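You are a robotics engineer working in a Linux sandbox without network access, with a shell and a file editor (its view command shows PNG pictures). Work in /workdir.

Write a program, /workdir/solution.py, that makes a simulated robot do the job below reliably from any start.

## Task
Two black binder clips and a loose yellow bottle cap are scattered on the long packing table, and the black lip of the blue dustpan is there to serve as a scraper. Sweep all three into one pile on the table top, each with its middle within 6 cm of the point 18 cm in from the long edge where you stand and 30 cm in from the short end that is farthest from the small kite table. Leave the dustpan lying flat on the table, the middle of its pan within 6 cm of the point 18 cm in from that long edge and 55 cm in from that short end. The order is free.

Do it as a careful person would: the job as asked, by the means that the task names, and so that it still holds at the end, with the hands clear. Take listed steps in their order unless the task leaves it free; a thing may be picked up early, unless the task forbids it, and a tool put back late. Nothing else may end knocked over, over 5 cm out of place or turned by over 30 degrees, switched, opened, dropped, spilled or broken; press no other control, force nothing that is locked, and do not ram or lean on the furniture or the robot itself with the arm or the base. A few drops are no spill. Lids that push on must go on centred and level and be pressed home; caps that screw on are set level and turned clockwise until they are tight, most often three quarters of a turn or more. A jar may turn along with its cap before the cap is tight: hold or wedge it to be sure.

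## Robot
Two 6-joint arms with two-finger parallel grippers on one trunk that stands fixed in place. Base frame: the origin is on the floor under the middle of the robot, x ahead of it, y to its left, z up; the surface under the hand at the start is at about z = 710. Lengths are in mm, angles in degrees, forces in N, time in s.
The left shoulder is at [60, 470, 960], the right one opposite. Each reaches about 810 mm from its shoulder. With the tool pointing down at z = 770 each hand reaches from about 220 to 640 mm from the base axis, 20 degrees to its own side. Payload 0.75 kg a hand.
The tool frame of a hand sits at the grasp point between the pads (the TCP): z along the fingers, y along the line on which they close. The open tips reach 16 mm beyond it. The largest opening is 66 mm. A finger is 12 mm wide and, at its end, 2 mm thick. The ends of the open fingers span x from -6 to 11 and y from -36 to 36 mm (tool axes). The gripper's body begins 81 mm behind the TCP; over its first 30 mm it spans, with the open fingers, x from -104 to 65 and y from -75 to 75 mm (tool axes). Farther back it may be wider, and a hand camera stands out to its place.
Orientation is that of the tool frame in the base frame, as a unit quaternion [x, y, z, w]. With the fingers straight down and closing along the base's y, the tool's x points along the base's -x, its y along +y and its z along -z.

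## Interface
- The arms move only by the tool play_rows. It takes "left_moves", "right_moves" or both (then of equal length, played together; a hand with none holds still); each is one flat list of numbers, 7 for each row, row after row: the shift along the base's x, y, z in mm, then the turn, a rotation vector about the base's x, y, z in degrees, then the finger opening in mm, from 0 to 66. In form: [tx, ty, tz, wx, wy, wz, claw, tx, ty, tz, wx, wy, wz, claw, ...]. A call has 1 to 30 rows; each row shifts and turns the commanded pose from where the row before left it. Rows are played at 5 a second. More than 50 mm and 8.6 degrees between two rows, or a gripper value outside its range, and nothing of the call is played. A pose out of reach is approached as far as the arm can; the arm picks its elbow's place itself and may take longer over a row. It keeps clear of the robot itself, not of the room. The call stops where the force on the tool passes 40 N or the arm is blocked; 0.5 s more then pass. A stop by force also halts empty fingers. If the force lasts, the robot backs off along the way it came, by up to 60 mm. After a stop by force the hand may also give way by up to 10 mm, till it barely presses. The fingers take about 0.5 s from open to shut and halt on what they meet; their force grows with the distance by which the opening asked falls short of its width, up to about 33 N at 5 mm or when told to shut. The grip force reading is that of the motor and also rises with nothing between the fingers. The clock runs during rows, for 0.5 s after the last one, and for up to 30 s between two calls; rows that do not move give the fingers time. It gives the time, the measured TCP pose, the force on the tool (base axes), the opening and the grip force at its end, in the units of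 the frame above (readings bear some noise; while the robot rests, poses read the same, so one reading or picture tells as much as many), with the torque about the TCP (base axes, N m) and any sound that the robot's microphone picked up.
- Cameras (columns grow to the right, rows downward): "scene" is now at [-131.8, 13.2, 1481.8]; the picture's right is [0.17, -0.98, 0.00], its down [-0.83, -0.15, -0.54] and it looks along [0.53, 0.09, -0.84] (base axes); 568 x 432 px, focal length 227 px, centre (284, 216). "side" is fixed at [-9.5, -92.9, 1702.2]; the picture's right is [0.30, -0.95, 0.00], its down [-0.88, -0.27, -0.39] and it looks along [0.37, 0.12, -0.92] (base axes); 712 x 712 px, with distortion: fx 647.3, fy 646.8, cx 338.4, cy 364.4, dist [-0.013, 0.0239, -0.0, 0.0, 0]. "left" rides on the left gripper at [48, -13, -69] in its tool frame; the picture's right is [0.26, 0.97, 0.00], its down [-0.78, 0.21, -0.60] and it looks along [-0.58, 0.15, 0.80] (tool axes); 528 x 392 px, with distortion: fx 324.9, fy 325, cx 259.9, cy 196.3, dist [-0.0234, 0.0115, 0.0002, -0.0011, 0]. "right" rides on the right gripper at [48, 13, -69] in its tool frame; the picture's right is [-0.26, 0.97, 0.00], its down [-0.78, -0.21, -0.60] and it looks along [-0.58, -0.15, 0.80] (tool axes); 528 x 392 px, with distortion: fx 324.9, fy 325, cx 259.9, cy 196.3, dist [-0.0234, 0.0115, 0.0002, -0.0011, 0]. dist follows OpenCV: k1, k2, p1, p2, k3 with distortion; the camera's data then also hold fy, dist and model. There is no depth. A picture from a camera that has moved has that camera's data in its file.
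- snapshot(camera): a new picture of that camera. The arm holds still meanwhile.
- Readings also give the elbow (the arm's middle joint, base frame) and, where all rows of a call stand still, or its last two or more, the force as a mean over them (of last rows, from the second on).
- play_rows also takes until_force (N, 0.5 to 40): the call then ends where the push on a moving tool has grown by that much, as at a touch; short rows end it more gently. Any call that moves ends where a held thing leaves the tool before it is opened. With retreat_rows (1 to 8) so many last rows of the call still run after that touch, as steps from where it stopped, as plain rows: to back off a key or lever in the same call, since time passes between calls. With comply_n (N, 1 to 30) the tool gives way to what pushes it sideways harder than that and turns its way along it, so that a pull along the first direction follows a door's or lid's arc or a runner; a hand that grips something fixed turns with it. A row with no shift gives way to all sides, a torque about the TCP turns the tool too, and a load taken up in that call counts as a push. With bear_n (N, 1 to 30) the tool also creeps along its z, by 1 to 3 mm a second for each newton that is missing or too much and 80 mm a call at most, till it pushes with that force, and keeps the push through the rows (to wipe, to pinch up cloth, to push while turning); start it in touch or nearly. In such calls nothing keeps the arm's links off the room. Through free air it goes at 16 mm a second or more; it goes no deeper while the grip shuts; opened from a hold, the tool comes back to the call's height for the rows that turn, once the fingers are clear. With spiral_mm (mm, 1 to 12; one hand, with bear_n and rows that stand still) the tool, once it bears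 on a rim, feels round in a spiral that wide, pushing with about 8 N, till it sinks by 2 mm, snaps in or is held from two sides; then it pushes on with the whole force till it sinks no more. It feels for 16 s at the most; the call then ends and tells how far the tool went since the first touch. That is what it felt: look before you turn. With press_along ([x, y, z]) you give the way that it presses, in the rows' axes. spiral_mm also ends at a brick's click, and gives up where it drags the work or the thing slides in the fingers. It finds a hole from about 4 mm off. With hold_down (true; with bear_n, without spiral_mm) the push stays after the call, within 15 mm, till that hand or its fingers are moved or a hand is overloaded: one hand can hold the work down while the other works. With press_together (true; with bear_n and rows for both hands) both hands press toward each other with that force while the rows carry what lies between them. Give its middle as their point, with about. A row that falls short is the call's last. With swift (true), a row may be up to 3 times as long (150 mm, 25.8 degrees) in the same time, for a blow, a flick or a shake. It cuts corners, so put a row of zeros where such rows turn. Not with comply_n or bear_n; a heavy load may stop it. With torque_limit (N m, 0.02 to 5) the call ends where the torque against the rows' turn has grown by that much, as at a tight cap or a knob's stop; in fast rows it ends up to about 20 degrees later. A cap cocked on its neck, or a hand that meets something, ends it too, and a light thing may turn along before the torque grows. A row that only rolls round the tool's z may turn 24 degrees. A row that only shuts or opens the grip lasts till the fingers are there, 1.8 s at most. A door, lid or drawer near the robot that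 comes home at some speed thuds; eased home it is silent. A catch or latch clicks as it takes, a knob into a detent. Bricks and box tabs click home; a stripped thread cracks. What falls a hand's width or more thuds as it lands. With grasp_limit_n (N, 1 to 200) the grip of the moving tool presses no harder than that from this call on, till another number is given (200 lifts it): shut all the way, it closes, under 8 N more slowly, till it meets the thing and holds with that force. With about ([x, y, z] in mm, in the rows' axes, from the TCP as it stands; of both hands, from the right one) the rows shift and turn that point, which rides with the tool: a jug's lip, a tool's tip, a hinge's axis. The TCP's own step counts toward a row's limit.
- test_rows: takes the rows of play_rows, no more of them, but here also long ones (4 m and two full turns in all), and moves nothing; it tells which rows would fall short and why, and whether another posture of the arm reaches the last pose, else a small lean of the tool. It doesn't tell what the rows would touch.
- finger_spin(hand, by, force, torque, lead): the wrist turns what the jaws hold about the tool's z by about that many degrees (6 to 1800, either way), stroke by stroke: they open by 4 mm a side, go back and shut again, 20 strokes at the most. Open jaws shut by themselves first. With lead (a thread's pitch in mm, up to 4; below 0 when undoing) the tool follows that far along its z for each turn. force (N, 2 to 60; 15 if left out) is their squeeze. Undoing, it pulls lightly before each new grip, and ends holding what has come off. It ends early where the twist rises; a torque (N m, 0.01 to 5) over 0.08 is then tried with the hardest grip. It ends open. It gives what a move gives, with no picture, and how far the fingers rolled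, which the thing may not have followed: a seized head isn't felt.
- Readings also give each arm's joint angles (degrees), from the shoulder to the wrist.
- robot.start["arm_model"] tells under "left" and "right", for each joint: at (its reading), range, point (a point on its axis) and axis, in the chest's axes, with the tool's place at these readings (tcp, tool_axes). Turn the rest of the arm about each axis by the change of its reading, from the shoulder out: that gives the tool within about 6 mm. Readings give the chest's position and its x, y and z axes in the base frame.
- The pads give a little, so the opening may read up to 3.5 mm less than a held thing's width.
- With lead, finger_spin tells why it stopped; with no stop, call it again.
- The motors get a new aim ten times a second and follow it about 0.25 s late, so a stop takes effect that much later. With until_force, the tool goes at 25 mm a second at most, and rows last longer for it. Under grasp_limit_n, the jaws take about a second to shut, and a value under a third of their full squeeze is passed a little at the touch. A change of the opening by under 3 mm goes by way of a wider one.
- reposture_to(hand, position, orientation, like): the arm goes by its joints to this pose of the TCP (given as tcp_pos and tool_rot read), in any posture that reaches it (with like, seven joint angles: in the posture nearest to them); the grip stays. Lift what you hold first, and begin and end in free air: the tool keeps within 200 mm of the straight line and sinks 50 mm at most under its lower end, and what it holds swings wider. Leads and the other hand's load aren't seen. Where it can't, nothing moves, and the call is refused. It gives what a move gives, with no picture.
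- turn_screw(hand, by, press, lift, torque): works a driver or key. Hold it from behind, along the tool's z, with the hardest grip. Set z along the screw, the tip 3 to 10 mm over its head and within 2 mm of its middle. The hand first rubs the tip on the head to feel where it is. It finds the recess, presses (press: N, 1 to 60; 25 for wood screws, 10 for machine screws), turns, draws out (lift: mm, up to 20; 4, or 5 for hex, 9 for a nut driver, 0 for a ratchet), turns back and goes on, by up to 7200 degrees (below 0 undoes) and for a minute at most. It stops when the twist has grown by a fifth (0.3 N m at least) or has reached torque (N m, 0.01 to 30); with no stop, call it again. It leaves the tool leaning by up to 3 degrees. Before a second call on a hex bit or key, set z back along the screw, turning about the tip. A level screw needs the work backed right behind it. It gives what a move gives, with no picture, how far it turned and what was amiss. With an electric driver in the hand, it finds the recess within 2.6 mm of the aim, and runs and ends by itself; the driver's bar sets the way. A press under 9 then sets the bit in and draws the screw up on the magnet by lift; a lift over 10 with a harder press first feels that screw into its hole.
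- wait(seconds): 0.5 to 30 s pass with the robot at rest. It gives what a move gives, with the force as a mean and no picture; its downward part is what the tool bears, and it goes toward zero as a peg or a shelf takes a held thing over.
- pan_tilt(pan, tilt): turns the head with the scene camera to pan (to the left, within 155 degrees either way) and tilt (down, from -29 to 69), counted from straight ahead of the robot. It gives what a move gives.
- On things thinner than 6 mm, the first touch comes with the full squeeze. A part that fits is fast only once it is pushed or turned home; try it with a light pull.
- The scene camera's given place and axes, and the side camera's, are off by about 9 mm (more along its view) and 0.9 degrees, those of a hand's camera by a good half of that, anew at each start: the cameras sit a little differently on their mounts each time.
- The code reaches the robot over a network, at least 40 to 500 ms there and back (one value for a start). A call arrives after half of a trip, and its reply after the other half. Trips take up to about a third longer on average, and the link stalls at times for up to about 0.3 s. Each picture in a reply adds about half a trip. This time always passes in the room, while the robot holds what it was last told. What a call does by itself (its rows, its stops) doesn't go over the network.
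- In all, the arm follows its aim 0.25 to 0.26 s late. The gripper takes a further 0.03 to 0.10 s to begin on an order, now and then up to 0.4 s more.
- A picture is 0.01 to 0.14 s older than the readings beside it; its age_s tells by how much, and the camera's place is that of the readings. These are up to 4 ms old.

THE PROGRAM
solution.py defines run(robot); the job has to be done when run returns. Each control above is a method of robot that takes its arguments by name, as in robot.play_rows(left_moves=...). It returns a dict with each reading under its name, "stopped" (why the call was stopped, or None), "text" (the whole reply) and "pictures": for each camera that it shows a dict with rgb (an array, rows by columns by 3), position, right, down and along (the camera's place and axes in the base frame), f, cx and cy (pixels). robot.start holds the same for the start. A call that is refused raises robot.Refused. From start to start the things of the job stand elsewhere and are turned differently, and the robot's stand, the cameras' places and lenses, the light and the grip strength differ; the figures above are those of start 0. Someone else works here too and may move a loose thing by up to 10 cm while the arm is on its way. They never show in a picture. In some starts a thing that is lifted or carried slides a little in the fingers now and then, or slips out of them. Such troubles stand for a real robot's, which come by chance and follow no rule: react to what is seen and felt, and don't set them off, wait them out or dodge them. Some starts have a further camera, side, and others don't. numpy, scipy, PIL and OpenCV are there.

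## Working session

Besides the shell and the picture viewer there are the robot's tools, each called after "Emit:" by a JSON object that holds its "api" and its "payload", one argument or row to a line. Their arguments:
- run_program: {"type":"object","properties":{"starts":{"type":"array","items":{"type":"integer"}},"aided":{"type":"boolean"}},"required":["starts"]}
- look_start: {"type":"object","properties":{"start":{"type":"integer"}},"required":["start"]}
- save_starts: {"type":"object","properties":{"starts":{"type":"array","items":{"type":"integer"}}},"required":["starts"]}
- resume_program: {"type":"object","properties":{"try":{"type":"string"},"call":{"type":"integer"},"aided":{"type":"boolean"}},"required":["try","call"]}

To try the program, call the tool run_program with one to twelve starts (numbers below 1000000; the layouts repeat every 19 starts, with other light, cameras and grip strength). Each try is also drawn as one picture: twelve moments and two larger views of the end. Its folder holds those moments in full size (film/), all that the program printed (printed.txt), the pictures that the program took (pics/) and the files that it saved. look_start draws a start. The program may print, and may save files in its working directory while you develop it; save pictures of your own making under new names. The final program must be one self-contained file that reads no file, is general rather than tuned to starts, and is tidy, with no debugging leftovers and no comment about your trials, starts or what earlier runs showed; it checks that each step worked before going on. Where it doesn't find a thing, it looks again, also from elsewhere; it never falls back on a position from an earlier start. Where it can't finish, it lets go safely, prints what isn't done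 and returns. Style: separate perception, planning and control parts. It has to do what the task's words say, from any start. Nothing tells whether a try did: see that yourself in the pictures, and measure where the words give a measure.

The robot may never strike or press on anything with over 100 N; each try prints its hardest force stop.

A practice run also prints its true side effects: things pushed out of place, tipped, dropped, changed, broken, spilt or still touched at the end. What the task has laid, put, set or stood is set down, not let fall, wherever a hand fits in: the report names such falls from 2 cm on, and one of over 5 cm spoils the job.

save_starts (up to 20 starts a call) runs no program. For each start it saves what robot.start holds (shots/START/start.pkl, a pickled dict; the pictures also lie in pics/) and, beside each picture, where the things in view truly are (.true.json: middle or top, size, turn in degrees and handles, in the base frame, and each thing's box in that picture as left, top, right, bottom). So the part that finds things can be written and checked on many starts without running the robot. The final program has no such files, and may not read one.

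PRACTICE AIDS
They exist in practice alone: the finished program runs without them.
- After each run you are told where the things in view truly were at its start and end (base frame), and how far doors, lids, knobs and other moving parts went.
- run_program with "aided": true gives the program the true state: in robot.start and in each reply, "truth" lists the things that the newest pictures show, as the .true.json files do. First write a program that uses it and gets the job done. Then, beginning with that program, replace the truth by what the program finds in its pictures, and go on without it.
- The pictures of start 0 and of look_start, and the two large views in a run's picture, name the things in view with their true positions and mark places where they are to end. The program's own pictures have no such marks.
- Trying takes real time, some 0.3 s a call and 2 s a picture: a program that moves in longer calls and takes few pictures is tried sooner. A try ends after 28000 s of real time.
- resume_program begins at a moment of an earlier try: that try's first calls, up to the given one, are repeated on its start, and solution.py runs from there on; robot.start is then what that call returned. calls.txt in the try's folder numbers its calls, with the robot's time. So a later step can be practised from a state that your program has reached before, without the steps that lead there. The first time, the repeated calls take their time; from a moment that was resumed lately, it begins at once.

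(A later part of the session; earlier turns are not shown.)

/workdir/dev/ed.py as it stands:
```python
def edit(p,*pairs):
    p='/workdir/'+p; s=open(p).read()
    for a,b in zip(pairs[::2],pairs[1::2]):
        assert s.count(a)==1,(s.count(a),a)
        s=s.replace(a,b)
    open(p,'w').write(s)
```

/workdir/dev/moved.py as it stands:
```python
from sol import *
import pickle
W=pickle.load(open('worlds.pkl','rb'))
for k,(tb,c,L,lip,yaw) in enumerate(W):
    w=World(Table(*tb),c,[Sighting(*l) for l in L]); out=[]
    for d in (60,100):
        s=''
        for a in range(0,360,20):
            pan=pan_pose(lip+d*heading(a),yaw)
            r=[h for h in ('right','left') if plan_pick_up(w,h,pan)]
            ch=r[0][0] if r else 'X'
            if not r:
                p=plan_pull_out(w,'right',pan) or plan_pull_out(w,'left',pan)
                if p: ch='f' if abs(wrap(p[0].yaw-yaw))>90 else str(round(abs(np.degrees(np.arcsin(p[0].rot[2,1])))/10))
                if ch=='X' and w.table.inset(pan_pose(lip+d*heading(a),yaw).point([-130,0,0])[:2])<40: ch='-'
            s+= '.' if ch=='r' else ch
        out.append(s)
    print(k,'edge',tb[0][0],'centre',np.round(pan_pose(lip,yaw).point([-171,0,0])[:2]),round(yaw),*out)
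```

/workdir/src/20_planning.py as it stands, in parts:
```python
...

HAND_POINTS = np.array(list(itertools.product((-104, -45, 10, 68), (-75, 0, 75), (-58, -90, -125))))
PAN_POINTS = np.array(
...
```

```bash
cd /workdir && cat src/10_perception.py
```

```text
# =============================================================================
# Perception
# =============================================================================

EDGE_BEVEL = 5.0
FARTHEST_LITTER = 720.0     # no lip gets behind a thing that lies farther ahead
MAP_CELL = 2.0
MAP_ORIGIN = np.array([60.0, -760.0])
MAP_XY = MAP_ORIGIN + MAP_CELL * np.moveaxis(np.indices((400, 720)), 0, -1)


class View:
    """An undistorted picture with its camera's pose and its colour features."""

    def __init__(self, picture, tools=()):
        axes = np.array([picture[key] for key in ("right", "down", "along")], float)
        self.camera = Pose(np.array(picture["position"], float), axes.T)
        self.focal = np.array([picture["f"], picture.get("fy", picture["f"])], float)
        self.centre = np.array([picture["cx"], picture["cy"]], float) - 0.5
        rgb = np.asarray(picture["rgb"], np.float32)
        lens = np.diag([*self.focal, 1.0])
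        lens[:2, 2] = self.centre
        dist = np.array(picture.get("dist", np.zeros(5)), float)
        maps = cv2.initUndistortRectifyMap(lens, dist, None, lens, rgb.shape[1::-1], cv2.CV_32FC1)
        rgb = cv2.remap(rgb, *maps, cv2.INTER_LINEAR, borderMode=cv2.BORDER_REPLICATE)
        red, green, blue = cv2.split(cv2.GaussianBlur(rgb, (0, 0), 0.6))

        warmth = (red - blue) / (red + blue + 20)
        tint = (green - red) / (green + red + 20)
        wood = (warmth > 0.22) & (np.abs(tint + 0.13) < 0.08) & (red > 90)

        def of_wood(feature, usual):
            return float(np.median(feature[wood])) if wood.any() else usual

        # These three are 1 on the bare table; greenness is 0 there.
        self.light = red / of_wood(red, 185.0)
        self.chroma = (red - blue) / of_wood(red - blue, 95.0)
        self.warmth = warmth / of_wood(warmth, 0.32)
        self.greenness = tint - of_wood(tint, -0.13)
        self.blue = (warmth < -0.09) & (blue - red > 18)
        self.bluish = (warmth < 0.02) & (blue - green > 0.075 * (blue + green + 20))
        self.black = ~self.blue & (self.chroma < 0.5) & (self.light < 0.62)
        self.decoys = [tool.point(HAND_CAMERA) for tool in tools]
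        self.fingers = np.zeros_like(self.black)

    def seen_from(self, camera):
        view = copy.copy(self)
        view.camera = camera
        return view

    def nudged(self, error):
        return self.seen_from(self.camera.nudged(error[:3], error[3:6], self.camera.pos))

    def project(self, points):
        local = (points - self.camera.pos) @ self.camera.rot
        return local[..., :2] / np.maximum(local[..., 2:], 1.0) * self.focal + self.centre

    def ground(self, pixels, z=TABLE_Z):
        """Where the rays through pixels meet a level plane."""
        rays = at_height((pixels - self.centre) / self.focal, 1.0) @ self.camera.rot.T
        reach = (z - self.camera.pos[2]) / np.minimum(rays[..., 2:], -1e-3)
        return self.camera.pos[:2] + rays[..., :2] * reach

    def sample(self, feature, points):
        """A feature's values at a grid of points; 0 outside the picture."""
        pixels = self.project(points).astype(np.float32)
        return cv2.remap(feature.astype(np.float32), pixels, None, cv2.INTER_LINEAR)

    def top_view(self, feature, z=TABLE_Z):
        return self.sample(feature, at_height(MAP_XY, z))

    def shows(self, pixels):
        size = np.array(self.light.shape[::-1])
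        return np.all((pixels > 3) & (pixels < size - 4), axis=-1)


def robust_fit(residuals, spread, scales, starts=None):
    """Fit corrections of a known spread about zero, ignoring ever finer outliers."""
    spread = np.array(spread, float)

    def weighted(x, scale):
        error = residuals(x) / scale
        return np.r_[np.sign(error) * np.sqrt(np.log1p(error ** 2)), x / spread]

    x = np.zeros(len(spread))
    if starts is not None:
        x = min(np.array(starts, float), key=lambda s: np.sum(weighted(s, scales[0]) ** 2))
    for scale in scales:
        x = x + spread * least_squares(lambda step: weighted(x + spread * step, scale),
                                       np.zeros(len(x)), ftol=1e-4, max_nfev=30).x
    return x


def largest_region(mask):
    labels, count = ndimage.label(mask)
    if not count:
        return mask
    return labels == 1 + np.argmax(np.bincount(labels.ravel())[1:])


def zero_crossings(feature, where):
    """Subpixel (column, row) places within a mask where a feature changes sign."""
    found = []
    for dx, dy in ((1, 0), (0, 1)):
        there = feature[dy:, dx:]
        window = np.s_[:there.shape[0], :there.shape[1]]
        rows, cols = np.nonzero((feature[window] * there < 0) & where[window])
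        share = feature[rows, cols] / (feature[rows, cols] - there[rows, cols])
        found.append(np.c_[cols + dx * share, rows + dy * share])
    return np.vstack(found)


def thinned(points, count=200):
    return points[::max(1, len(points) // count)]


def outline_distance(pixels, shapes):
    """Signed distance to the outline of several convex shapes, given by their corners."""
    distance = np.full(len(pixels), np.inf)
    for corners in shapes:
        hull = corners[cv2.convexHull(corners.astype(np.float32), returnPoints=False)[:, 0]]
        sides = np.roll(hull, -1, axis=0) - hull
        normals = sides[:, ::-1] * [1, -1] / (length(sides)[:, None] + 1e-9)
        normals = np.vstack([normals, np.eye(2), -np.eye(2)])
        distance = np.minimum(distance, (pixels @ normals.T - (hull @ normals.T).max(0)).max(1))
    return distance


# ----------------------------------------------------------------- cameras ---

def calibrate_head(view):
    """The scene camera's true pose, from the edges of the robot's own plate."""
    rim = [(PLATE_FRONT, y, 0) for y in np.linspace(-330, 330, 40)]
    for side in (-1, 1):
        rim += [(PLATE_BACK, side * y, 180) for y in np.linspace(90, 520, 20)]
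        rim += [(x, side * PLATE_HALF_WIDTH, side * 90) for x in np.linspace(-220, 160, 30)]
    places, outward = np.array(rim)[:, :2], heading(np.array(rim)[:, 2])
    error = np.zeros(6)
    for search, scales in ((45, (12, 3)), (8, (1,))):
        steps = np.arange(-search, search, 0.5)
        probes = at_height(places[:, None] + outward[:, None] * steps[:, None], PLATE_TOP)
        guess = view.nudged(error)
        rise = ndimage.gaussian_filter1d(guess.sample(view.light, probes), 4, order=1)
        pixels = guess.project(probes[np.arange(len(probes)), rise.argmax(1)])
        good = (rise.max(1) > 0.01) & view.shows(pixels)

        def residuals(x):
            offsets = view.nudged(x).ground(pixels, PLATE_TOP) - places
            return (offsets * outward).sum(1)[good]

        error = robust_fit(residuals, [6, 6, 10, 0.7, 0.7, 0.7], scales, [error])
    return view.nudged(error).camera


def calibrate_hand(view, tool, finger_mask):
    """A hand camera's view, moved to where its open fingers show it to sit."""
    fingers = [tool.points(OPEN_FINGER * [1, side, 1]) for side in (-1, 1)]
    dark = ndimage.binary_opening(finger_mask, np.ones((5, 5)))
    pixels = zero_crossings(ndimage.gaussian_filter(dark * 1.0, 1) - 0.5, np.ones_like(dark))
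    tips = view.project(np.array([finger[:2].mean(0) for finger in fingers]))
    pixels = thinned(pixels[length(pixels[:, None] - tips).min(1) < 65])

    def residuals(shift):
        return outline_distance(pixels, [view.project(f - shift) for f in fingers])

    starts = list(itertools.product(np.arange(-10, 11, 2.5), repeat=3))
    view = view.nudged(np.r_[robust_fit(residuals, [2, 2, 2], (4, 1), starts), np.zeros(3)])
    view.fingers = ndimage.binary_dilation(dark, iterations=5)
    return view


# ------------------------------------------------------------------- table ---

def table_top(view):
    """The table's surface in the top view, shaded parts included."""
    wood = (view.chroma > 0.5) | ((view.warmth > 0.5) & (view.chroma > 0.26))
    return largest_region(ndimage.binary_opening(view.top_view(wood) > 0.5, iterations=2))


def short_end_points(view):
    """Points of the top view where the lit table top ends on the left."""
    wood = view.top_view((view.chroma > 0.45) & (view.light > 0.68)) > 0.5
    wood = largest_region(ndimage.binary_opening(wood, iterations=2))
    rows = np.flatnonzero(wood.any(1))
    cols = wood.shape[1] - 1 - wood[rows, ::-1].argmax(1)
    points = MAP_XY[rows, cols] + [0, EDGE_BEVEL]
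    return points[view.shows(view.project(at_height(points, TABLE_Z)))]


def long_edge_points(view):
    """Points of the top view where the table top ends toward the robot."""
    wood = table_top(view)
    cols = np.flatnonzero(wood.any(0))
    points = MAP_XY[wood[:, cols].argmax(0), cols] - [EDGE_BEVEL, 0]
    return points[view.shows(view.project(at_height(points, TABLE_Z)))]


def plate_horizon(view):
    """The x up to which the robot's plate hides the table from a camera."""
    x, _, z = view.camera.pos
    return max(x + (PLATE_FRONT - x) * (z - TABLE_Z) / (z - rim)
               for rim in (PLATE_TOP, PLATE_BOTTOM))


def straight_part(points, direction):
    """Most of the points that lie on one line running roughly in a direction."""
    best = points[:0]
    for angle in direction + np.arange(-12, 12.1, 0.5):
        across = points @ heading(angle + 90)
        together = np.abs(across[:, None] - across) < 3.0
        if len(points) and together.sum(1).max() > len(best):
            best = points[together[together.sum(1).argmax()]]
    return best


def find_short_end(scene):
    """A table whose short end is right and whose long edge is yet to be found, or None."""
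    points = straight_part(short_end_points(scene), 0.0)
    if len(points) < 50:
        return None
    slope, offset = np.polyfit(points[:, 0], points[:, 1], 1)
    return Table(np.array([0.0, offset]), float(np.degrees(np.arctan(slope))))


def register(view, table, landmarks, edge_known):
    """Correct a hand camera's view by the table's edges and by litter placed before.

    Returns the view and the table, or None where too little is seen to do so.
    """
    def pixels_of(points, z):
        return view.project(at_height(np.reshape(points, (-1, 2)), z))

    edge = straight_part(long_edge_points(view), 90.0)
    if len(edge) < 50:
        return None
    end = short_end_points(view)
    end = straight_part(end[np.abs(table.from_end(end)) < 70], 0.0)
    edge_pixels = thinned(pixels_of(edge, TABLE_Z), 12)
    end_pixels = thinned(pixels_of(end if len(end) > 40 else [], TABLE_Z), 6)
    pairs = [(seen.xy, mark.xy) for seen in find_litter(view) for mark in landmarks
             if seen.kind == mark.kind and length(seen.xy - mark.xy) < 90]
    seen_pixels = pixels_of([seen for seen, _ in pairs], LITTER_Z)
    marks = np.reshape([mark for _, mark in pairs], (-1, 2))

    def residuals(x):
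        guess = view.nudged(x)
        # The wood is seen to end at the long edge, or sooner where the plate hides it.
        limit = guess.ground(edge_pixels)
        from_horizon = limit[:, 0] + EDGE_BEVEL - plate_horizon(guess)
        return np.r_[np.minimum(table.from_edge(limit) - x[6], from_horizon),
                     table.from_end(guess.ground(end_pixels)),
                     np.repeat(guess.ground(seen_pixels, LITTER_Z) - marks, 4)]

    start = np.r_[np.zeros(6), 0.0 if edge_known else np.median(table.from_edge(edge))]
    spread = [6, 6, 6, 3, 3, 3, 0.1 if edge_known else 1000.0]
    x = robust_fit(residuals, spread, (25, 8, 3), [start])
    view = view.nudged(x)
    mark_shows = np.any(length(view.ground(seen_pixels, LITTER_Z) - marks) < 8)
    edge_shows = np.median(view.ground(edge_pixels)[:, 0]) > plate_horizon(view) + 12
    enough = (mark_shows or len(end_pixels)) if edge_known else (mark_shows and edge_shows)
    return (view, Table(table.place(x[6], 0.0), table.yaw)) if enough else None


# ------------------------------------------------------------------ litter ---

@dataclass
class Sighting:
    kind: str
    xy: np.ndarray
    strength: float


def small_regions(mask, smallest, widest):
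    """Index arrays of the top view's regions with at least an area and at most a width."""
    labels, _ = ndimage.label(mask, np.ones((3, 3)))
    for number, box in enumerate(ndimage.find_objects(labels), start=1):
        region = labels[box] == number
        if max(region.shape) * MAP_CELL <= widest:
            rows, cols = np.nonzero(ndimage.binary_opening(region, iterations=2))
            if len(rows) * MAP_CELL ** 2 >= smallest:
                yield rows + box[0].start, cols + box[1].start


def find_litter(view, table=None):
    """The cap and the clips that stand free in a view, the surest first."""
    light, chroma, warmth, greenness, blue = (view.top_view(feature, LITTER_Z) for feature in (
        view.light, view.chroma, view.warmth, view.greenness, view.blue))
    shade = np.clip(ndimage.grey_closing(light, 35), 0.5, 1.0)
    light, chroma = light / shade, chroma / shade
    pan = ndimage.binary_dilation(ndimage.binary_opening(blue > 0.5, iterations=2), iterations=3)
    dark = ((light < 0.52) | (chroma < 0.22)) & ~pan
    wood = (chroma > 0.5) & (greenness > -0.045)

    def bareness(cells):
        """The share of bare table around a region; 0 where no litter can be."""
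        xy = MAP_XY[cells].mean(0)
        if (xy[0] > FARTHEST_LITTER or (table is not None and table.inset(xy) < -10)
                or any(length(view.ground(view.project(decoy), LITTER_Z) - xy) < 42
                       for decoy in view.decoys)):
            return 0.0
        region = np.zeros_like(wood)
        region[cells] = True
        region = ndimage.binary_dilation(region, iterations=4)
        return wood[ndimage.binary_dilation(region, iterations=4) & ~region].mean()

    caps, clips = [], []
    for cells in small_regions((greenness > 0.055) & (warmth > 0.6) & (light > 0.35), 350, 80):
        if bareness(cells) > 0.4:
            caps.append(Sighting("cap", MAP_XY[cells].mean(0), greenness[cells].sum()))
    for cells in small_regions(dark, 260, 110):
        blackness = 1 - np.percentile(light[cells], 10)
        if blackness > 0.6 and np.percentile(chroma[cells], 25) < 0.36 and bareness(cells) > 0.62:
            clips += [Sighting("clip", xy, blackness + bareness(cells))
                      for xy in clip_middles(MAP_XY[cells], view)]
    caps.sort(key=lambda seen: -seen.strength)
    clips.sort(key=lambda seen: -seen.strength)
    return caps[:1] + clips[:2]


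def clip_middles(points, view):
    """The middle of a black patch, or two middles if it is too large for one clip."""
    middle = points.mean(0)
    slant = length(middle - view.camera.pos[:2]) / (view.camera.pos[2] - LITTER_Z)
    if len(points) * MAP_CELL ** 2 < 920 + 300 * slant:
        return [middle]
    along = (points - middle) @ np.linalg.svd(points - middle, full_matrices=False)[2][0]
    return [points[along < 0].mean(0), points[along >= 0].mean(0)]


def find_clutter(scene, table, litter, pan):
    """A top view that numbers whatever else lies on the table, clear film included."""
    warmth = ndimage.gaussian_filter(scene.top_view(scene.warmth), 2)
    greenness = ndimage.gaussian_filter(scene.top_view(scene.greenness), 2)
    clutter = (warmth < 0.87) | (np.abs(greenness) > 0.04)
    clutter &= (table.inset(MAP_XY) > 16) & (MAP_XY[..., 0] > plate_horizon(scene) + 16)
    for thing in litter:
        clutter &= length(MAP_XY - thing.xy) > 30
    pixels = scene.project(at_height(MAP_XY[clutter], TABLE_Z))
    clutter[clutter] = outline_distance(pixels, pan_shapes(scene, pan)) > 4
    return ndimage.label(ndimage.binary_opening(clutter, np.ones((10, 10))))[0]


# ----------------------------------------------------------------- dustpan ---

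def pan_solids():
    """Convex parts of the dustpan: its tray, its two side walls and its handle."""
    wall = np.array([[-PAN_DEPTH, 0, PAN_HEIGHT], [-PAN_DEPTH, -1.5, 0],
                     [-1, 0, 0], [-164, 0, PAN_HEIGHT - 2]]) + [0, PAN_HALF_WIDTH, 0]
    walls = [wall, wall * [1, -1, 1]]
    circle = heading(np.arange(0, 360, 45))
    handle = [np.c_[np.full(8, x), radius * circle + [0, z]] for x, radius, z in
              ((-PAN_DEPTH, 12.6, 39.2), (-325.5, 11.5, 50.3), (-PAN_LENGTH, 4.0, 50.3))]
    return [np.vstack([w[:3] for w in walls]), *walls, np.vstack(handle)]


PAN_SOLIDS = pan_solids()


def pan_shapes(view, pan):
    return [view.project(pan.points(solid)) for solid in PAN_SOLIDS]


def pan_background(view, blue):
    """Above 0 on wood and on the pale floor; below 0 on the pan, even where it glares."""
    pan = blue | view.bluish | (view.black & ndimage.maximum_filter(blue, 61) & ~view.fingers)
    paleness = np.where(ndimage.binary_fill_holes(pan) & ~view.black, -1, view.light - 0.62)
    return np.where(ndimage.maximum_filter(view.chroma, 7) > 0.3, view.chroma - 0.3, paleness)


def match_outline(view, blue, pan_at, spread, scales, starts=None):
    """Fit pan_at(x) to a blue region. Returns x and the share of its outline that agrees."""
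    background = pan_background(view, blue)
    near_blue = ndimage.binary_dilation(blue, iterations=2) & ~view.fingers
    blue_outline = zero_crossings(background, near_blue)
    if len(blue_outline) < 25:
        return np.zeros(len(spread)), 0.0
    inside = thinned(np.argwhere(blue)[:, ::-1], 60)

    def distance(pixels, x):
        return outline_distance(pixels, pan_shapes(view, pan_at(x)))

    def fit(outline, scales, starts):
        pixels = np.vstack([inside, thinned(outline)])
        least = np.where(np.arange(len(pixels)) < len(inside), 0.0, -np.inf)
        return robust_fit(lambda x: np.maximum(distance(pixels, x), least), spread, scales, starts)

    x = fit(blue_outline, scales, starts)
    # The black lip's edge is told from other dark things by lying on the first fit.
    on_wood = ndimage.maximum_filter(view.chroma > 0.3, 3) & ndimage.maximum_filter(blue, 61)
    edges = zero_crossings(background, near_blue | (on_wood & ~view.fingers))
    for _ in range(2):
        x = fit(edges[np.abs(distance(edges, x)) < 4 * scales[-1]], scales[-1:], [x])
    return x, float(np.mean(np.exp(-(distance(blue_outline, x) / (4 * scales[-1])) ** 2)))


def blue_on_table(scene):
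    """The largest blue region over the table's near part."""
    xy = scene.ground(np.moveaxis(np.indices(scene.blue.shape)[::-1], 0, -1))
    near = np.all((xy > MAP_XY[0, 0]) & (xy < MAP_XY[-1, -1]), axis=-1)
    return largest_region(scene.blue & near)


def blue_near(view, pan, margin):
    """The blue within so many pixels of where the pan should be."""
    blue = view.blue.copy()
    blue[blue] = outline_distance(np.argwhere(blue)[:, ::-1], pan_shapes(view, pan)) < margin
    return blue


def pan_mismatch(view, pan):
    """The pixels that speak against a pose, as a share of the pan's.

    They show wood within the pan or blue beside it; an arm in front of it is neither.
    """
    shapes = pan_shapes(view, pan)
    corners = np.vstack(shapes)
    pixels = np.argwhere(np.ones_like(view.blue))[:, ::-1]
    pixels = pixels[np.all((pixels > corners.min(0) - 15) & (pixels < corners.max(0) + 15), axis=1)]
    distance = outline_distance(pixels, shapes)
    wood, blue = (mask[pixels[:, 1], pixels[:, 0]] for mask in (view.warmth > 0.7, view.blue))
    against = (wood & (distance < -1.5)) | (blue & (distance > 1.5) & (distance < 15))
    return against.sum() / max((distance < 0).sum(), 1)


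def find_pan(scene):
    """The pose of the dustpan lying on the table, or None."""
    blue = blue_on_table(scene)
    if blue.sum() < 150:
        return None
    middle = scene.ground(np.argwhere(blue).mean(0)[::-1], TABLE_Z + 20)
    best, best_share = None, 0.6
    for yaw in range(0, 360, 30):
        def pan_at(x):
            return pan_pose(middle + x[:2] + 145 * heading(yaw + x[2]), wrap(yaw + x[2]))

        x, share = match_outline(scene, blue, pan_at, [40, 40, 20], (5, 0.7))
        share -= 3 * pan_mismatch(scene, pan_at(x))
        if share > best_share:
            best, best_share = pan_at(x), share
    if best is not None and pan_mismatch(scene, best) > 0.002:
        return propped_up(scene, blue, best)
    return best


def propped_up(scene, blue, flat):
    """The pose of a pan that has come to lie on a thing, from its best flat pose."""
    def pan_at(x):
        pan = flat.nudged(at_height(x[:2], 0.0), x[2:], flat.point(PAN_MIDDLE))
        return raised(pan, TABLE_Z - pan.points(PAN_SOLIDS[0])[:, 2].min())

    starts = [[0, 0, *(4 * heading(angle)), 0] for angle in range(0, 360, 45)]
    fits = [match_outline(scene, blue, pan_at, [15, 15, 3, 3, 3], (2, 0.7), [x]) for x in starts]
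    return pan_at(max(fits, key=lambda fit: fit[1])[0])


def tool_over_pan(view, tool, pan):
    """The true pose of a hand, read as `tool`, whose camera looks down on the pan; or None."""
    def pan_at(x):
        return pan.nudged(-x[:3], -x[3:], tool.pos + x[:3])

    blue = ndimage.binary_opening(view.blue | view.bluish, iterations=2)
    blue = ndimage.binary_propagation(blue & blue_near(view, pan, 0), mask=blue)
    spread = [4, 4, 3, 1.5, 1.5, 1.5]
    starts = [np.r_[aside * pan.rot[:, 1], 0, 0, 0] for aside in (0, -14, 14, -28, 28)]
    fits = [match_outline(view, blue, pan_at, spread, (20, 5, 1.2), [x]) for x in starts]
    x, share = max(fits, key=lambda fit: fit[1])
    believable = share > 0.78 and length(x[:3]) < 40 and length(x[3:]) < 16
    return tool.nudged(x[:3], x[3:], tool.pos) if believable else None


def held_pan_error(scene, pan):
    """How the held pan differs from where it is thought to hang, or None if it is not seen.

    Returns a shift, a turn about the grip, and a further swing about the hinge.
    """
    grip = pan.point(GRIP)

    def parts(x):
        return x[:3], pan.rot @ [x[3], 0, x[4]], x[5]

    def pan_at(x):
        shift, rotvec, swing = parts(x)
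        return pan.nudged(0, pan.rot[:, 1] * swing, grip).nudged(shift, rotvec, grip)

    blue = largest_region(blue_near(scene, pan, 35))
    starts = [[0, 0, 0, roll, 0, swing] for roll in (-10, 0, 10) for swing in range(-20, 41, 5)]
    spread = [3.5, 3.5, 3, 1.2, 1.2, 6]
    x, share = match_outline(scene, blue, pan_at, spread, (4, 0.7), starts)
    return parts(x) if share > 0.6 else None
```

```bash
cd /workdir && cat dev/ed.py && python3 - <<'E'
import sys; sys.path.insert(0,'dev')
from ed import edit
edit('src/20_planning.py',
"HAND_POINTS = np.array(list(itertools.product((-104, -45, 10, 68), (-75, 0, 75), (-58, -90, -125))))",
"""HAND_POINTS = np.array([*itertools.product((-104, -45, 10, 68), (-75, 0, 75), (-81, -125)),  # body
                        *itertools.product((35, 68), (-30, 30), (-58,)),                # camera
                        *itertools.product((0,), (-55, 55), (-50,))])                   # fingers""")
E
dev/build.sh dev; cd dev; time python3 moved.py; cat movedA.txt
```

```text
def edit(p,*pairs):
    p='/workdir/'+p; s=open(p).read()
    for a,b in zip(pairs[::2],pairs[1::2]):
        assert s.count(a)==1,(s.count(a),a)
        s=s.replace(a,b)
    open(p,'w').write(s)
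0 edge 220.0 centre [ 368. -259.] 4 ......0000000..... ......0fffff0.....
1 edge 170.0 centre [ 404. -316.] -88 .................. ..................
2 edge 220.0 centre [ 316. -333.] 86 ........222....... ......1244421.....
3 edge 220.0 centre [ 333. -232.] -86 .................. .......22322......
4 edge 170.0 centre [ 321. -333.] -180 .......00001.1.... ......00001111111.
5 edge 220.0 centre [ 392. -301.] 88 .................. ..................
6 edge 220.0 centre [ 362. -250.] 0 ......0000000..... .....00fffff00....
7 edge 170.0 centre [ 313. -282.] -93 ........121....... .......23432......
8 edge 220.0 centre [ 399. -318.] -3 ........000....... .......00000......
9 edge 220.0 centre [ 338. -379.] 86 .................. .......12221......
10 edge 170.0 centre [ 333. -240.] -93 .................. .......12221......
11 edge 220.0 centre [ 410. -367.] 90 .................. ..................
12 edge 220.0 centre [ 314. -384.] 90 ........111....... .......24442......
13 edge 220.0 centre [ 329. -325.] 89 .................. .......22322......
14 edge 220.0 centre [ 402. -345.] 3 ........000....... .......00000......
15 edge 270.0 centre [ 436. -207.] 1 .................. ........000.......
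16 edge 170.0 centre [ 308. -392.] 90 .......12221...... ......1344431.....
17 edge 120.0 centre [ 309. -318.] 90 .......12221...... ......1344431.....
18 edge 220.0 centre [ 402. -264.] -177 .................. ..................
0 edge 220.0 centre [ 368. -259.] 4 ......0000000..... .....0012f2100....
1 edge 170.0 centre [ 404. -316.] -88 .................. ..................
2 edge 220.0 centre [ 316. -333.] 86 ........121....... .......23432......
3 edge 220.0 centre [ 333. -232.] -86 .................. .......12321......
4 edge 170.0 centre [ 321. -333.] -180 ......0000011..... ......00011111111.
5 edge 220.0 centre [ 392. -301.] 88 .................. ..................
6 edge 220.0 centre [ 362. -250.] 0 .....000000000.... .....000fff000....
7 edge 170.0 centre [ 313. -282.] -93 ........111....... .......23432......
8 edge 220.0 centre [ 399. -318.] -3 .......00000...... ......0000000.....
9 edge 220.0 centre [ 338. -379.] 86 .................. ........222.......
10 edge 170.0 centre [ 333. -240.] -93 .................. .......12221......
11 edge 220.0 centre [ 410. -367.] 90 .................. ..................
12 edge 220.0 centre [ 314. -384.] 90 .................. .......23332......
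13 edge 220.0 centre [ 329. -325.] 89 .................. .......12321......
14 edge 220.0 centre [ 402. -345.] 3 ........000....... ......0000000.....
15 edge 270.0 centre [ 436. -207.] 1 .................. ........000.......
16 edge 170.0 centre [ 308. -392.] 90 ........121....... .......33433......
17 edge 120.0 centre [ 309. -318.] 90 ........111....... .......23432......
18 edge 220.0 centre [ 402. -264.] -177 .................. .........0........
real	0m6.352s
user	0m6.444s
sys	0m0.072s
```

```bash
cd /workdir/dev && (time timeout 550 python3 sim.py) 2>&1 | tail -30
```

```text
0 True 2.0s R(l8 s35) lay[  0. -32.] y-90 l0 s0 L(l24 s0) v0 drag1:-82/p39/sc177/T0 v0 drag0:47/p39/sc150/T0 v0 drag02:119/p39/sc156/T0 v0 lay[0. 0.] y-60 l16 s0
1 True 14.3s R(l8 s0) push2:142/p55/sc146/T0 drag02:-6/p39/sc9/T0 v0 push0:94/p47/sc146/T0 lay[64. 64.] y-45 l8 s0 L(l24 s0) v0 hub drag1:-10/p39/sc205/T0 v0 hub lay[0. 0.] y-75 l24 s0
2 True 9.8s R(l8 s35) drag2:145k11/p39/sc154/T0 v0 push0:60/p55/sc129/T0 v0 lay[ 0. 32.] y-60 l8 s0 L(l24 s0) v0 push1:-72k21/p55/sc108/T0 v0 lay[ 0. 24.] y-60 l24 s0
3 True 6.9s R(l8 s35) push02:118/p31/sc177/T0 lay[ 32. -32.] y-75 l0 s0 L(l24 s0) drag0:31/p39/sc172/T0 v0 drag1:-97/p47/sc161/T0 v0 lay[0. 0.] y-60 l16 s0
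4 True 6.8s R(l-8 s70) push2:125k-21/p31/sc165/T0 lay[0. 0.] y-90 l8 s0 L(l24 s0) drag0:60/p31/sc144/T0 v0 Bpush1:-102/p47/sc-11/T36 push1:-138k-11/p47/sc90/T0 lay[0. 0.] y-75 l24 s35
5 True 9.9s R(l8 s0) lay[0. 0.] y-90 l-8 s0 L(l24 s0) v1 drag1:-75/p47/sc175/T4 v0 drag0:53/p39/sc152/T0 v0 Bdrag2:177/p39/sc35/T88 v0 lay[0. 0.] y-60 l16 s0
6 True 2.3s R(l8 s35) lay[  0. -96.] y-60 l0 s0 L(l16 s0) v0 drag2:132k-21/p31/sc186/T0 v0 drag0:53/p39/sc152/T0 v0 drag1:-56/p39/sc150/T0 v0 lay[0. 0.] y-60 l8 s0
7 True 8.0s R(l8 s35) drag2:160k21/p39/sc105/T0 v0 lay[0. 0.] y-90 l8 s0 L(l24 s0) drag0:60/p31/sc144/T0 v0 Bdrag1:-104/p55/sc80/T86 v0 lay[0. 0.] y-75 l24 s35
8 True 12.0s R(l8 s0) drag02:-145/p31/sc-29/T0 v0 push02:96/p39/sc223/T0 lay[0. 0.] y-60 l8 s0 L(l24 s0) drag01:-78k11/p55/sc238/T0 v0 hub drag0:18/p47/sc127/T0 v0 lay[0. 0.] y-60 l24 s0
9 True 8.9s R(l8 s0) push02:124/p47/sc158/T0 hub lay[0. 0.] y-75 l8 s0 L(l24 s0) hub drag1:-39k21/p47/sc287/T0 v0 drag0:37/p39/sc165/T0 v0 lay[0. 0.] y-60 l24 s0
10 True 6.6s R(l8 s35) push02:140/p55/sc122/T0 hub lay[0. 0.] y-90 l8 s0 L(l24 s0) drag0:59/p31/sc149/T0 v0 push1:-103k-21/p47/sc97/T0 lay[0. 0.] y-75 l24 s35
11 True 9.0s R(l8 s0) push0:60/p47/sc131/T0 v0 drag2:142k21/p39/sc108/T0 v0 lay[0. 0.] y-60 l8 s0 L(l24 s0) drag1:-100k11/p47/sc173/T0 v0 lay[0. 0.] y-60 l24 s0
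12 True 4.3s R(l8 s35) Bdrag2:-155/p31/sc-84/T42 v0 push02:92/p39/sc247/T0 lay[0. 0.] y-60 l0 s0 L(l16 s0) drag1:-91/p39/sc153/T0 v0 drag0:6/p39/sc126/T0 v0 lay[0. 0.] y-60 l16 s0
13 True 10.5s R(l8 s35) drag2:-147/p31/sc-8/T0 v0 push02:103/p31/sc176/T0 lay[  0. -32.] y-60 l8 s0 L(l24 s0) drag1:-71/p47/sc195/T0 v0 drag0:17/p39/sc152/T0 v0 lay[0. 0.] y-60 l16 s0
14 True 8.7s R(l0 s0) drag02:138/p47/sc158/T0 v0 push0:55/p55/sc121/T0 v0 lay[ 0. 32.] y-60 l8 s0 L(l24 s0) v0 drag1:-68/p55/sc179/T32 v0 hub lay[ 0. 24.] y-60 l24 s0
15 True 6.6s R(l8 s0) push02:60/p31/sc132/T0 v0 lay[ -0. -32.] y-30 l8 s0 L(l24 s0) v0 drag01:-21k11/p47/sc202/T0 v0 drag2:146/p39/sc145/T0 v0 lay[0. 0.] y-60 l16 s0
16 True 13.0s R(l8 s35) lay[0. 0.] y-90 l8 s0 L(l24 s0) v0 Bdrag1:-70/p47/sc196/T22 v0 drag0:60/p31/sc144/T0 v0 push2:-96/p39/sc-55/T74 Bdrag2:158/p39/sc108/T0 v0 lay[0. 0.] y-75 l24 s35
17 True 14.3s R(l8 s35) push02:129k11/p47/sc123/T0 hub lay[64. -0.] y-105 l-8 s0 L(l24 s0) drag0:59k-11/p31/sc215/T0 v0 Bdrag1:-97k-11/p47/sc101/T42 v0 lay[ 0. -0.] y-105 l24 s70
18 True 12.0s R(l0 s0) hub lay[  0. -32.] y-90 l0 s0 L(l24 s0) v0 drag0:53/p39/sc156/T0 v0 drag1:-51/p55/sc147/T17 v0 drag2:136/p39/sc145/T7 v0 lay[0. 0.] y-60 l16 s0

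real	2m46.436s
user	2m42.268s
sys	0m3.393s
```

Emit:
{"api": "run_program", "payload": {
  "starts": [380017,380001,380004,380016,380002,380007,380000,380010,380012,380005,380008,380011]
}}

```text
start 380017: the program ran to its end; ended at 200 s after 119 calls; force stops 0; side effects: none; picture: runs/026_start380017/film.png
truly, at the start (base frame, mm): binder clip middle [335.0, 320.0, 718.0], turned 133.0 degrees; packing table front top [250.0, -310.0, 710.0], turned -90.0 degrees; binder clip middle [403.0, 6.0, 718.0], turned -74.0 degrees; lid middle [220.0, 30.0, 717.0], turned -90.0 degrees; dustpan middle [310.0, -318.0, 742.0], turned 90.0 degrees
truly, at the end (base frame, mm): binder clip middle [315.0, 161.0, 718.0], turned -126.0 degrees; packing table front top [250.0, -310.0, 710.0], turned -90.0 degrees; binder clip middle [331.0, 123.0, 718.0], turned -112.0 degrees; lid middle [286.0, 126.0, 717.0], turned -91.0 degrees; dustpan middle [321.0, -56.0, 742.0], turned -103.0 degrees
The clips and the cap are in the pile, and the dustpan lies at its place.

start 380001: the program ran to its end; ended at 208 s after 100 calls; force stops 0; side effects: none; picture: runs/026_start380001/film.png
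truly, at the start (base frame, mm): binder clip middle [241.0, 77.0, 718.0], turned -7.0 degrees; packing table front top [300.0, -410.0, 710.0], turned -90.0 degrees; binder clip middle [473.0, -76.0, 718.0], turned -43.0 degrees; lid middle [270.0, -70.0, 717.0], turned -90.0 degrees; dustpan middle [405.0, -322.0, 742.0], turned -88.0 degrees
truly, at the end (base frame, mm): binder clip middle [341.0, 66.0, 718.0], turned 16.0 degrees; packing table front top [300.0, -410.0, 710.0], turned -90.0 degrees; binder clip middle [401.0, 43.0, 718.0], turned -80.0 degrees; lid middle [356.0, 9.0, 717.0], turned -102.0 degrees; dustpan middle [354.0, -164.0, 742.0], turned -75.0 degrees
The clips and the cap are in the pile, and the dustpan lies at its place.

start 380004: the program ran to its end; ended at 184 s after 95 calls; force stops 0; side effects: none; picture: runs/026_start380004/film.png
truly, at the start (base frame, mm): binder clip middle [417.0, 196.0, 718.0], turned 90.0 degrees; packing table front top [300.0, -360.0, 710.0], turned -90.0 degrees; binder clip middle [478.0, -105.0, 718.0], turned 163.0 degrees; lid middle [270.0, -20.0, 717.0], turned -90.0 degrees; dustpan middle [322.0, -336.0, 742.0], turned -179.0 degrees
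truly, at the end (base frame, mm): binder clip middle [367.0, 118.0, 718.0], turned 42.0 degrees; packing table front top [300.0, -360.0, 710.0], turned -90.0 degrees; binder clip middle [357.0, 66.0, 718.0], turned 142.0 degrees; lid middle [330.0, 76.0, 717.0], turned -94.0 degrees; dustpan middle [349.0, -107.0, 742.0], turned -75.0 degrees
The clips and the cap are in the pile, and the dustpan lies at its place.

start 380016: the program ran to its end; ended at 276 s after 141 calls; force stops 0; side effects: none; picture: runs/026_start380016/film.png
truly, at the start (base frame, mm): binder clip middle [252.0, 314.0, 718.0], turned 153.0 degrees; packing table front top [300.0, -360.0, 710.0], turned -90.0 degrees; binder clip middle [494.0, 98.0, 718.0], turned 104.0 degrees; lid middle [270.0, -20.0, 717.0], turned -90.0 degrees; dustpan middle [309.0, -394.0, 742.0], turned 90.0 degrees
truly, at the end (base frame, mm): binder clip middle [339.0, 102.0, 718.0], turned 149.0 degrees; packing table front top [300.0, -360.0, 710.0], turned -90.0 degrees; binder clip middle [367.0, 87.0, 718.0], turned 118.0 degrees; lid middle [334.0, 61.0, 717.0], turned -87.0 degrees; dustpan middle [413.0, -162.0, 742.0], turned -180.0 degrees
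The clips and the cap are in the pile, and the dustpan lies at its place.

start 380002: the program ran to its end; ended at 130 s after 77 calls; force stops 0; side effects: none; picture: runs/026_start380002/film.png
truly, at the start (base frame, mm): binder clip middle [337.0, 146.0, 718.0], turned 130.0 degrees; packing table front top [350.0, -410.0, 710.0], turned -90.0 degrees; binder clip middle [545.0, -66.0, 718.0], turned -130.0 degrees; lid middle [320.0, -70.0, 717.0], turned -90.0 degrees; dustpan middle [316.0, -332.0, 742.0], turned 86.0 degrees
truly, at the end (base frame, mm): binder clip middle [358.0, 47.0, 718.0], turned 99.0 degrees; packing table front top [350.0, -410.0, 710.0], turned -90.0 degrees; binder clip middle [414.0, 54.0, 718.0], turned -94.0 degrees; lid middle [396.0, 23.0, 717.0], turned -90.0 degrees; dustpan middle [386.0, -145.0, 742.0], turned -61.0 degrees
The clips and the cap are in the pile, and the dustpan lies at its place.

start 380007: the program ran to its end; ended at 319 s after 167 calls; force stops 0; side effects: none; picture: runs/026_start380007/film.png
truly, at the start (base frame, mm): binder clip middle [422.0, 299.0, 718.0], turned 134.0 degrees; packing table front top [300.0, -360.0, 710.0], turned -90.0 degrees; binder clip middle [447.0, 51.0, 718.0], turned -40.0 degrees; lid middle [270.0, -20.0, 717.0], turned -90.0 degrees; dustpan middle [313.0, -286.0, 742.0], turned -93.0 degrees
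truly, at the end (base frame, mm): binder clip middle [350.0, 111.0, 718.0], turned 162.0 degrees; packing table front top [300.0, -360.0, 710.0], turned -90.0 degrees; binder clip middle [357.0, 85.0, 718.0], turned -18.0 degrees; lid middle [321.0, 95.0, 717.0], turned -99.0 degrees; dustpan middle [418.0, -161.0, 742.0], turned 180.0 degrees
The clips and the cap are in the pile, and the dustpan lies at its place.

start 380000: the program ran to its end; ended at 147 s after 82 calls; force stops 0; side effects: none; picture: runs/026_start380000/film.png
truly, at the start (base frame, mm): binder clip middle [359.0, 332.0, 718.0], turned 10.0 degrees; packing table front top [350.0, -310.0, 710.0], turned -90.0 degrees; binder clip middle [484.0, 26.0, 718.0], turned 141.0 degrees; lid middle [320.0, 30.0, 717.0], turned -90.0 degrees; dustpan middle [370.0, -261.0, 742.0], turned 4.0 degrees
truly, at the end (base frame, mm): binder clip middle [377.0, 159.0, 718.0], turned 8.0 degrees; packing table front top [350.0, -310.0, 710.0], turned -90.0 degrees; binder clip middle [415.0, 126.0, 718.0], turned 155.0 degrees; lid middle [384.0, 118.0, 717.0], turned -95.0 degrees; dustpan middle [382.0, -69.0, 742.0], turned -61.0 degrees
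The clips and the cap are in the pile, and the dustpan lies at its place.

start 380010: the program ran to its end; ended at 805 s after 448 calls; force stops 0; side effects: none; picture: runs/026_start380010/film.png
truly, at the start (base frame, mm): binder clip middle [369.0, 190.0, 718.0], turned 43.0 degrees; packing table front top [300.0, -360.0, 710.0], turned -90.0 degrees; binder clip middle [456.0, -19.0, 718.0], turned 33.0 degrees; lid middle [270.0, -20.0, 717.0], turned -90.0 degrees; dustpan middle [332.0, -244.0, 742.0], turned -93.0 degrees
truly, at the end (base frame, mm): binder clip middle [354.0, 120.0, 718.0], turned 73.0 degrees; packing table front top [300.0, -360.0, 710.0], turned -90.0 degrees; binder clip middle [353.0, 91.0, 718.0], turned 39.0 degrees; lid middle [329.0, 72.0, 717.0], turned -84.0 degrees; dustpan middle [346.0, -116.0, 742.0], turned -76.0 degrees
Trying again: the right arm stopped: stopped in row 8 (right hand): the held thing left the tool; the commanded pose is now the measured one
Trying again: the right arm stopped: stopped in row 8 (right hand): the held thing left the tool; the commanded pose is now the measured one
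Trying again: the dustpan left the fingers
Trying again: the right arm stopped: stopped in row 1 (right hand): the held thing left the tool; the commanded pose is now the measured one
Trying again: the right arm stopped: stopped in row 14 (right hand): the held thing left the tool; the commanded pose is now the measured one
Trying again: the right arm stopped: stopped in row 1 (right hand): the held thing left the tool; the commanded pose is now the measured one
Trying again: the right arm stopped: stopped in row 8 (right hand): the held thing left the tool; the commanded pose is now the measured one
Trying again: the right arm stopped: stopped in row 1 (right hand): the held thing left the tool; the commanded pose is now the measured one
The clips and the cap are in the pile, and the dustpan lies at its place.

start 380012: the program ran to its end; ended at 163 s after 77 calls; force stops 0; side effects: none; picture: runs/026_start380012/film.png
truly, at the start (base frame, mm): binder clip middle [403.0, 292.0, 718.0], turned 21.0 degrees; packing table front top [350.0, -310.0, 710.0], turned -90.0 degrees; binder clip middle [550.0, -76.0, 718.0], turned -99.0 degrees; lid middle [320.0, 30.0, 717.0], turned -90.0 degrees; dustpan middle [314.0, -385.0, 742.0], turned 91.0 degrees
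truly, at the end (base frame, mm): binder clip middle [406.0, 174.0, 718.0], turned 54.0 degrees; packing table front top [350.0, -310.0, 710.0], turned -90.0 degrees; binder clip middle [421.0, 121.0, 718.0], turned -80.0 degrees; lid middle [376.0, 128.0, 717.0], turned -85.0 degrees; dustpan middle [385.0, -69.0, 742.0], turned -61.0 degrees
The clips and the cap are in the pile, and the dustpan lies at its place.

start 380005: the program ran to its end; ended at 189 s after 83 calls; force stops 0; side effects: none; picture: runs/026_start380005/film.png
truly, at the start (base frame, mm): binder clip middle [340.0, 313.0, 718.0], turned -51.0 degrees; packing table front top [350.0, -310.0, 710.0], turned -90.0 degrees; binder clip middle [509.0, 136.0, 718.0], turned 68.0 degrees; lid middle [320.0, 30.0, 717.0], turned -90.0 degrees; dustpan middle [393.0, -301.0, 742.0], turned 88.0 degrees
truly, at the end (base frame, mm): binder clip middle [392.0, 175.0, 718.0], turned -54.0 degrees; packing table front top [350.0, -310.0, 710.0], turned -90.0 degrees; binder clip middle [406.0, 135.0, 718.0], turned 81.0 degrees; lid middle [381.0, 116.0, 717.0], turned -86.0 degrees; dustpan middle [385.0, -73.0, 742.0], turned -62.0 degrees
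The clips and the cap are in the pile, and the dustpan lies at its place.

start 380008: the program ran to its end; ended at 356 s after 155 calls; force stops 0; side effects: none; picture: runs/026_start380008/film.png
truly, at the start (base frame, mm): binder clip middle [335.0, 329.0, 718.0], turned -160.0 degrees; packing table front top [350.0, -360.0, 710.0], turned -90.0 degrees; binder clip middle [551.0, -63.0, 718.0], turned 34.0 degrees; lid middle [320.0, -20.0, 717.0], turned -90.0 degrees; dustpan middle [401.0, -321.0, 742.0], turned -4.0 degrees
truly, at the end (base frame, mm): binder clip middle [426.0, 91.0, 718.0], turned -167.0 degrees; packing table front top [350.0, -360.0, 710.0], turned -90.0 degrees; binder clip middle [393.0, 67.0, 718.0], turned 119.0 degrees; lid middle [365.0, 77.0, 717.0], turned -74.0 degrees; dustpan middle [379.0, -113.0, 742.0], turned -62.0 degrees
Trying again: the dustpan has slid in the fingers
Trying again: a thing is not where it was seen
The clips and the cap are in the pile, and the dustpan lies at its place.

start 380011: the program ran to its end; ended at 142 s after 78 calls; force stops 0; side effects: none; picture: runs/026_start380011/film.png
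truly, at the start (base frame, mm): binder clip middle [442.0, 304.0, 718.0], turned -114.0 degrees; packing table front top [350.0, -360.0, 710.0], turned -90.0 degrees; binder clip middle [511.0, 4.0, 718.0], turned -143.0 degrees; lid middle [320.0, -20.0, 717.0], turned -90.0 degrees; dustpan middle [410.0, -368.0, 742.0], turned 90.0 degrees
truly, at the end (base frame, mm): binder clip middle [423.0, 118.0, 718.0], turned -63.0 degrees; packing table front top [350.0, -360.0, 710.0], turned -90.0 degrees; binder clip middle [424.0, 71.0, 718.0], turned -155.0 degrees; lid middle [380.0, 85.0, 717.0], turned -82.0 degrees; dustpan middle [391.0, -123.0, 742.0], turned -62.0 degrees
The clips and the cap are in the pile, and the dustpan lies at its place.
```

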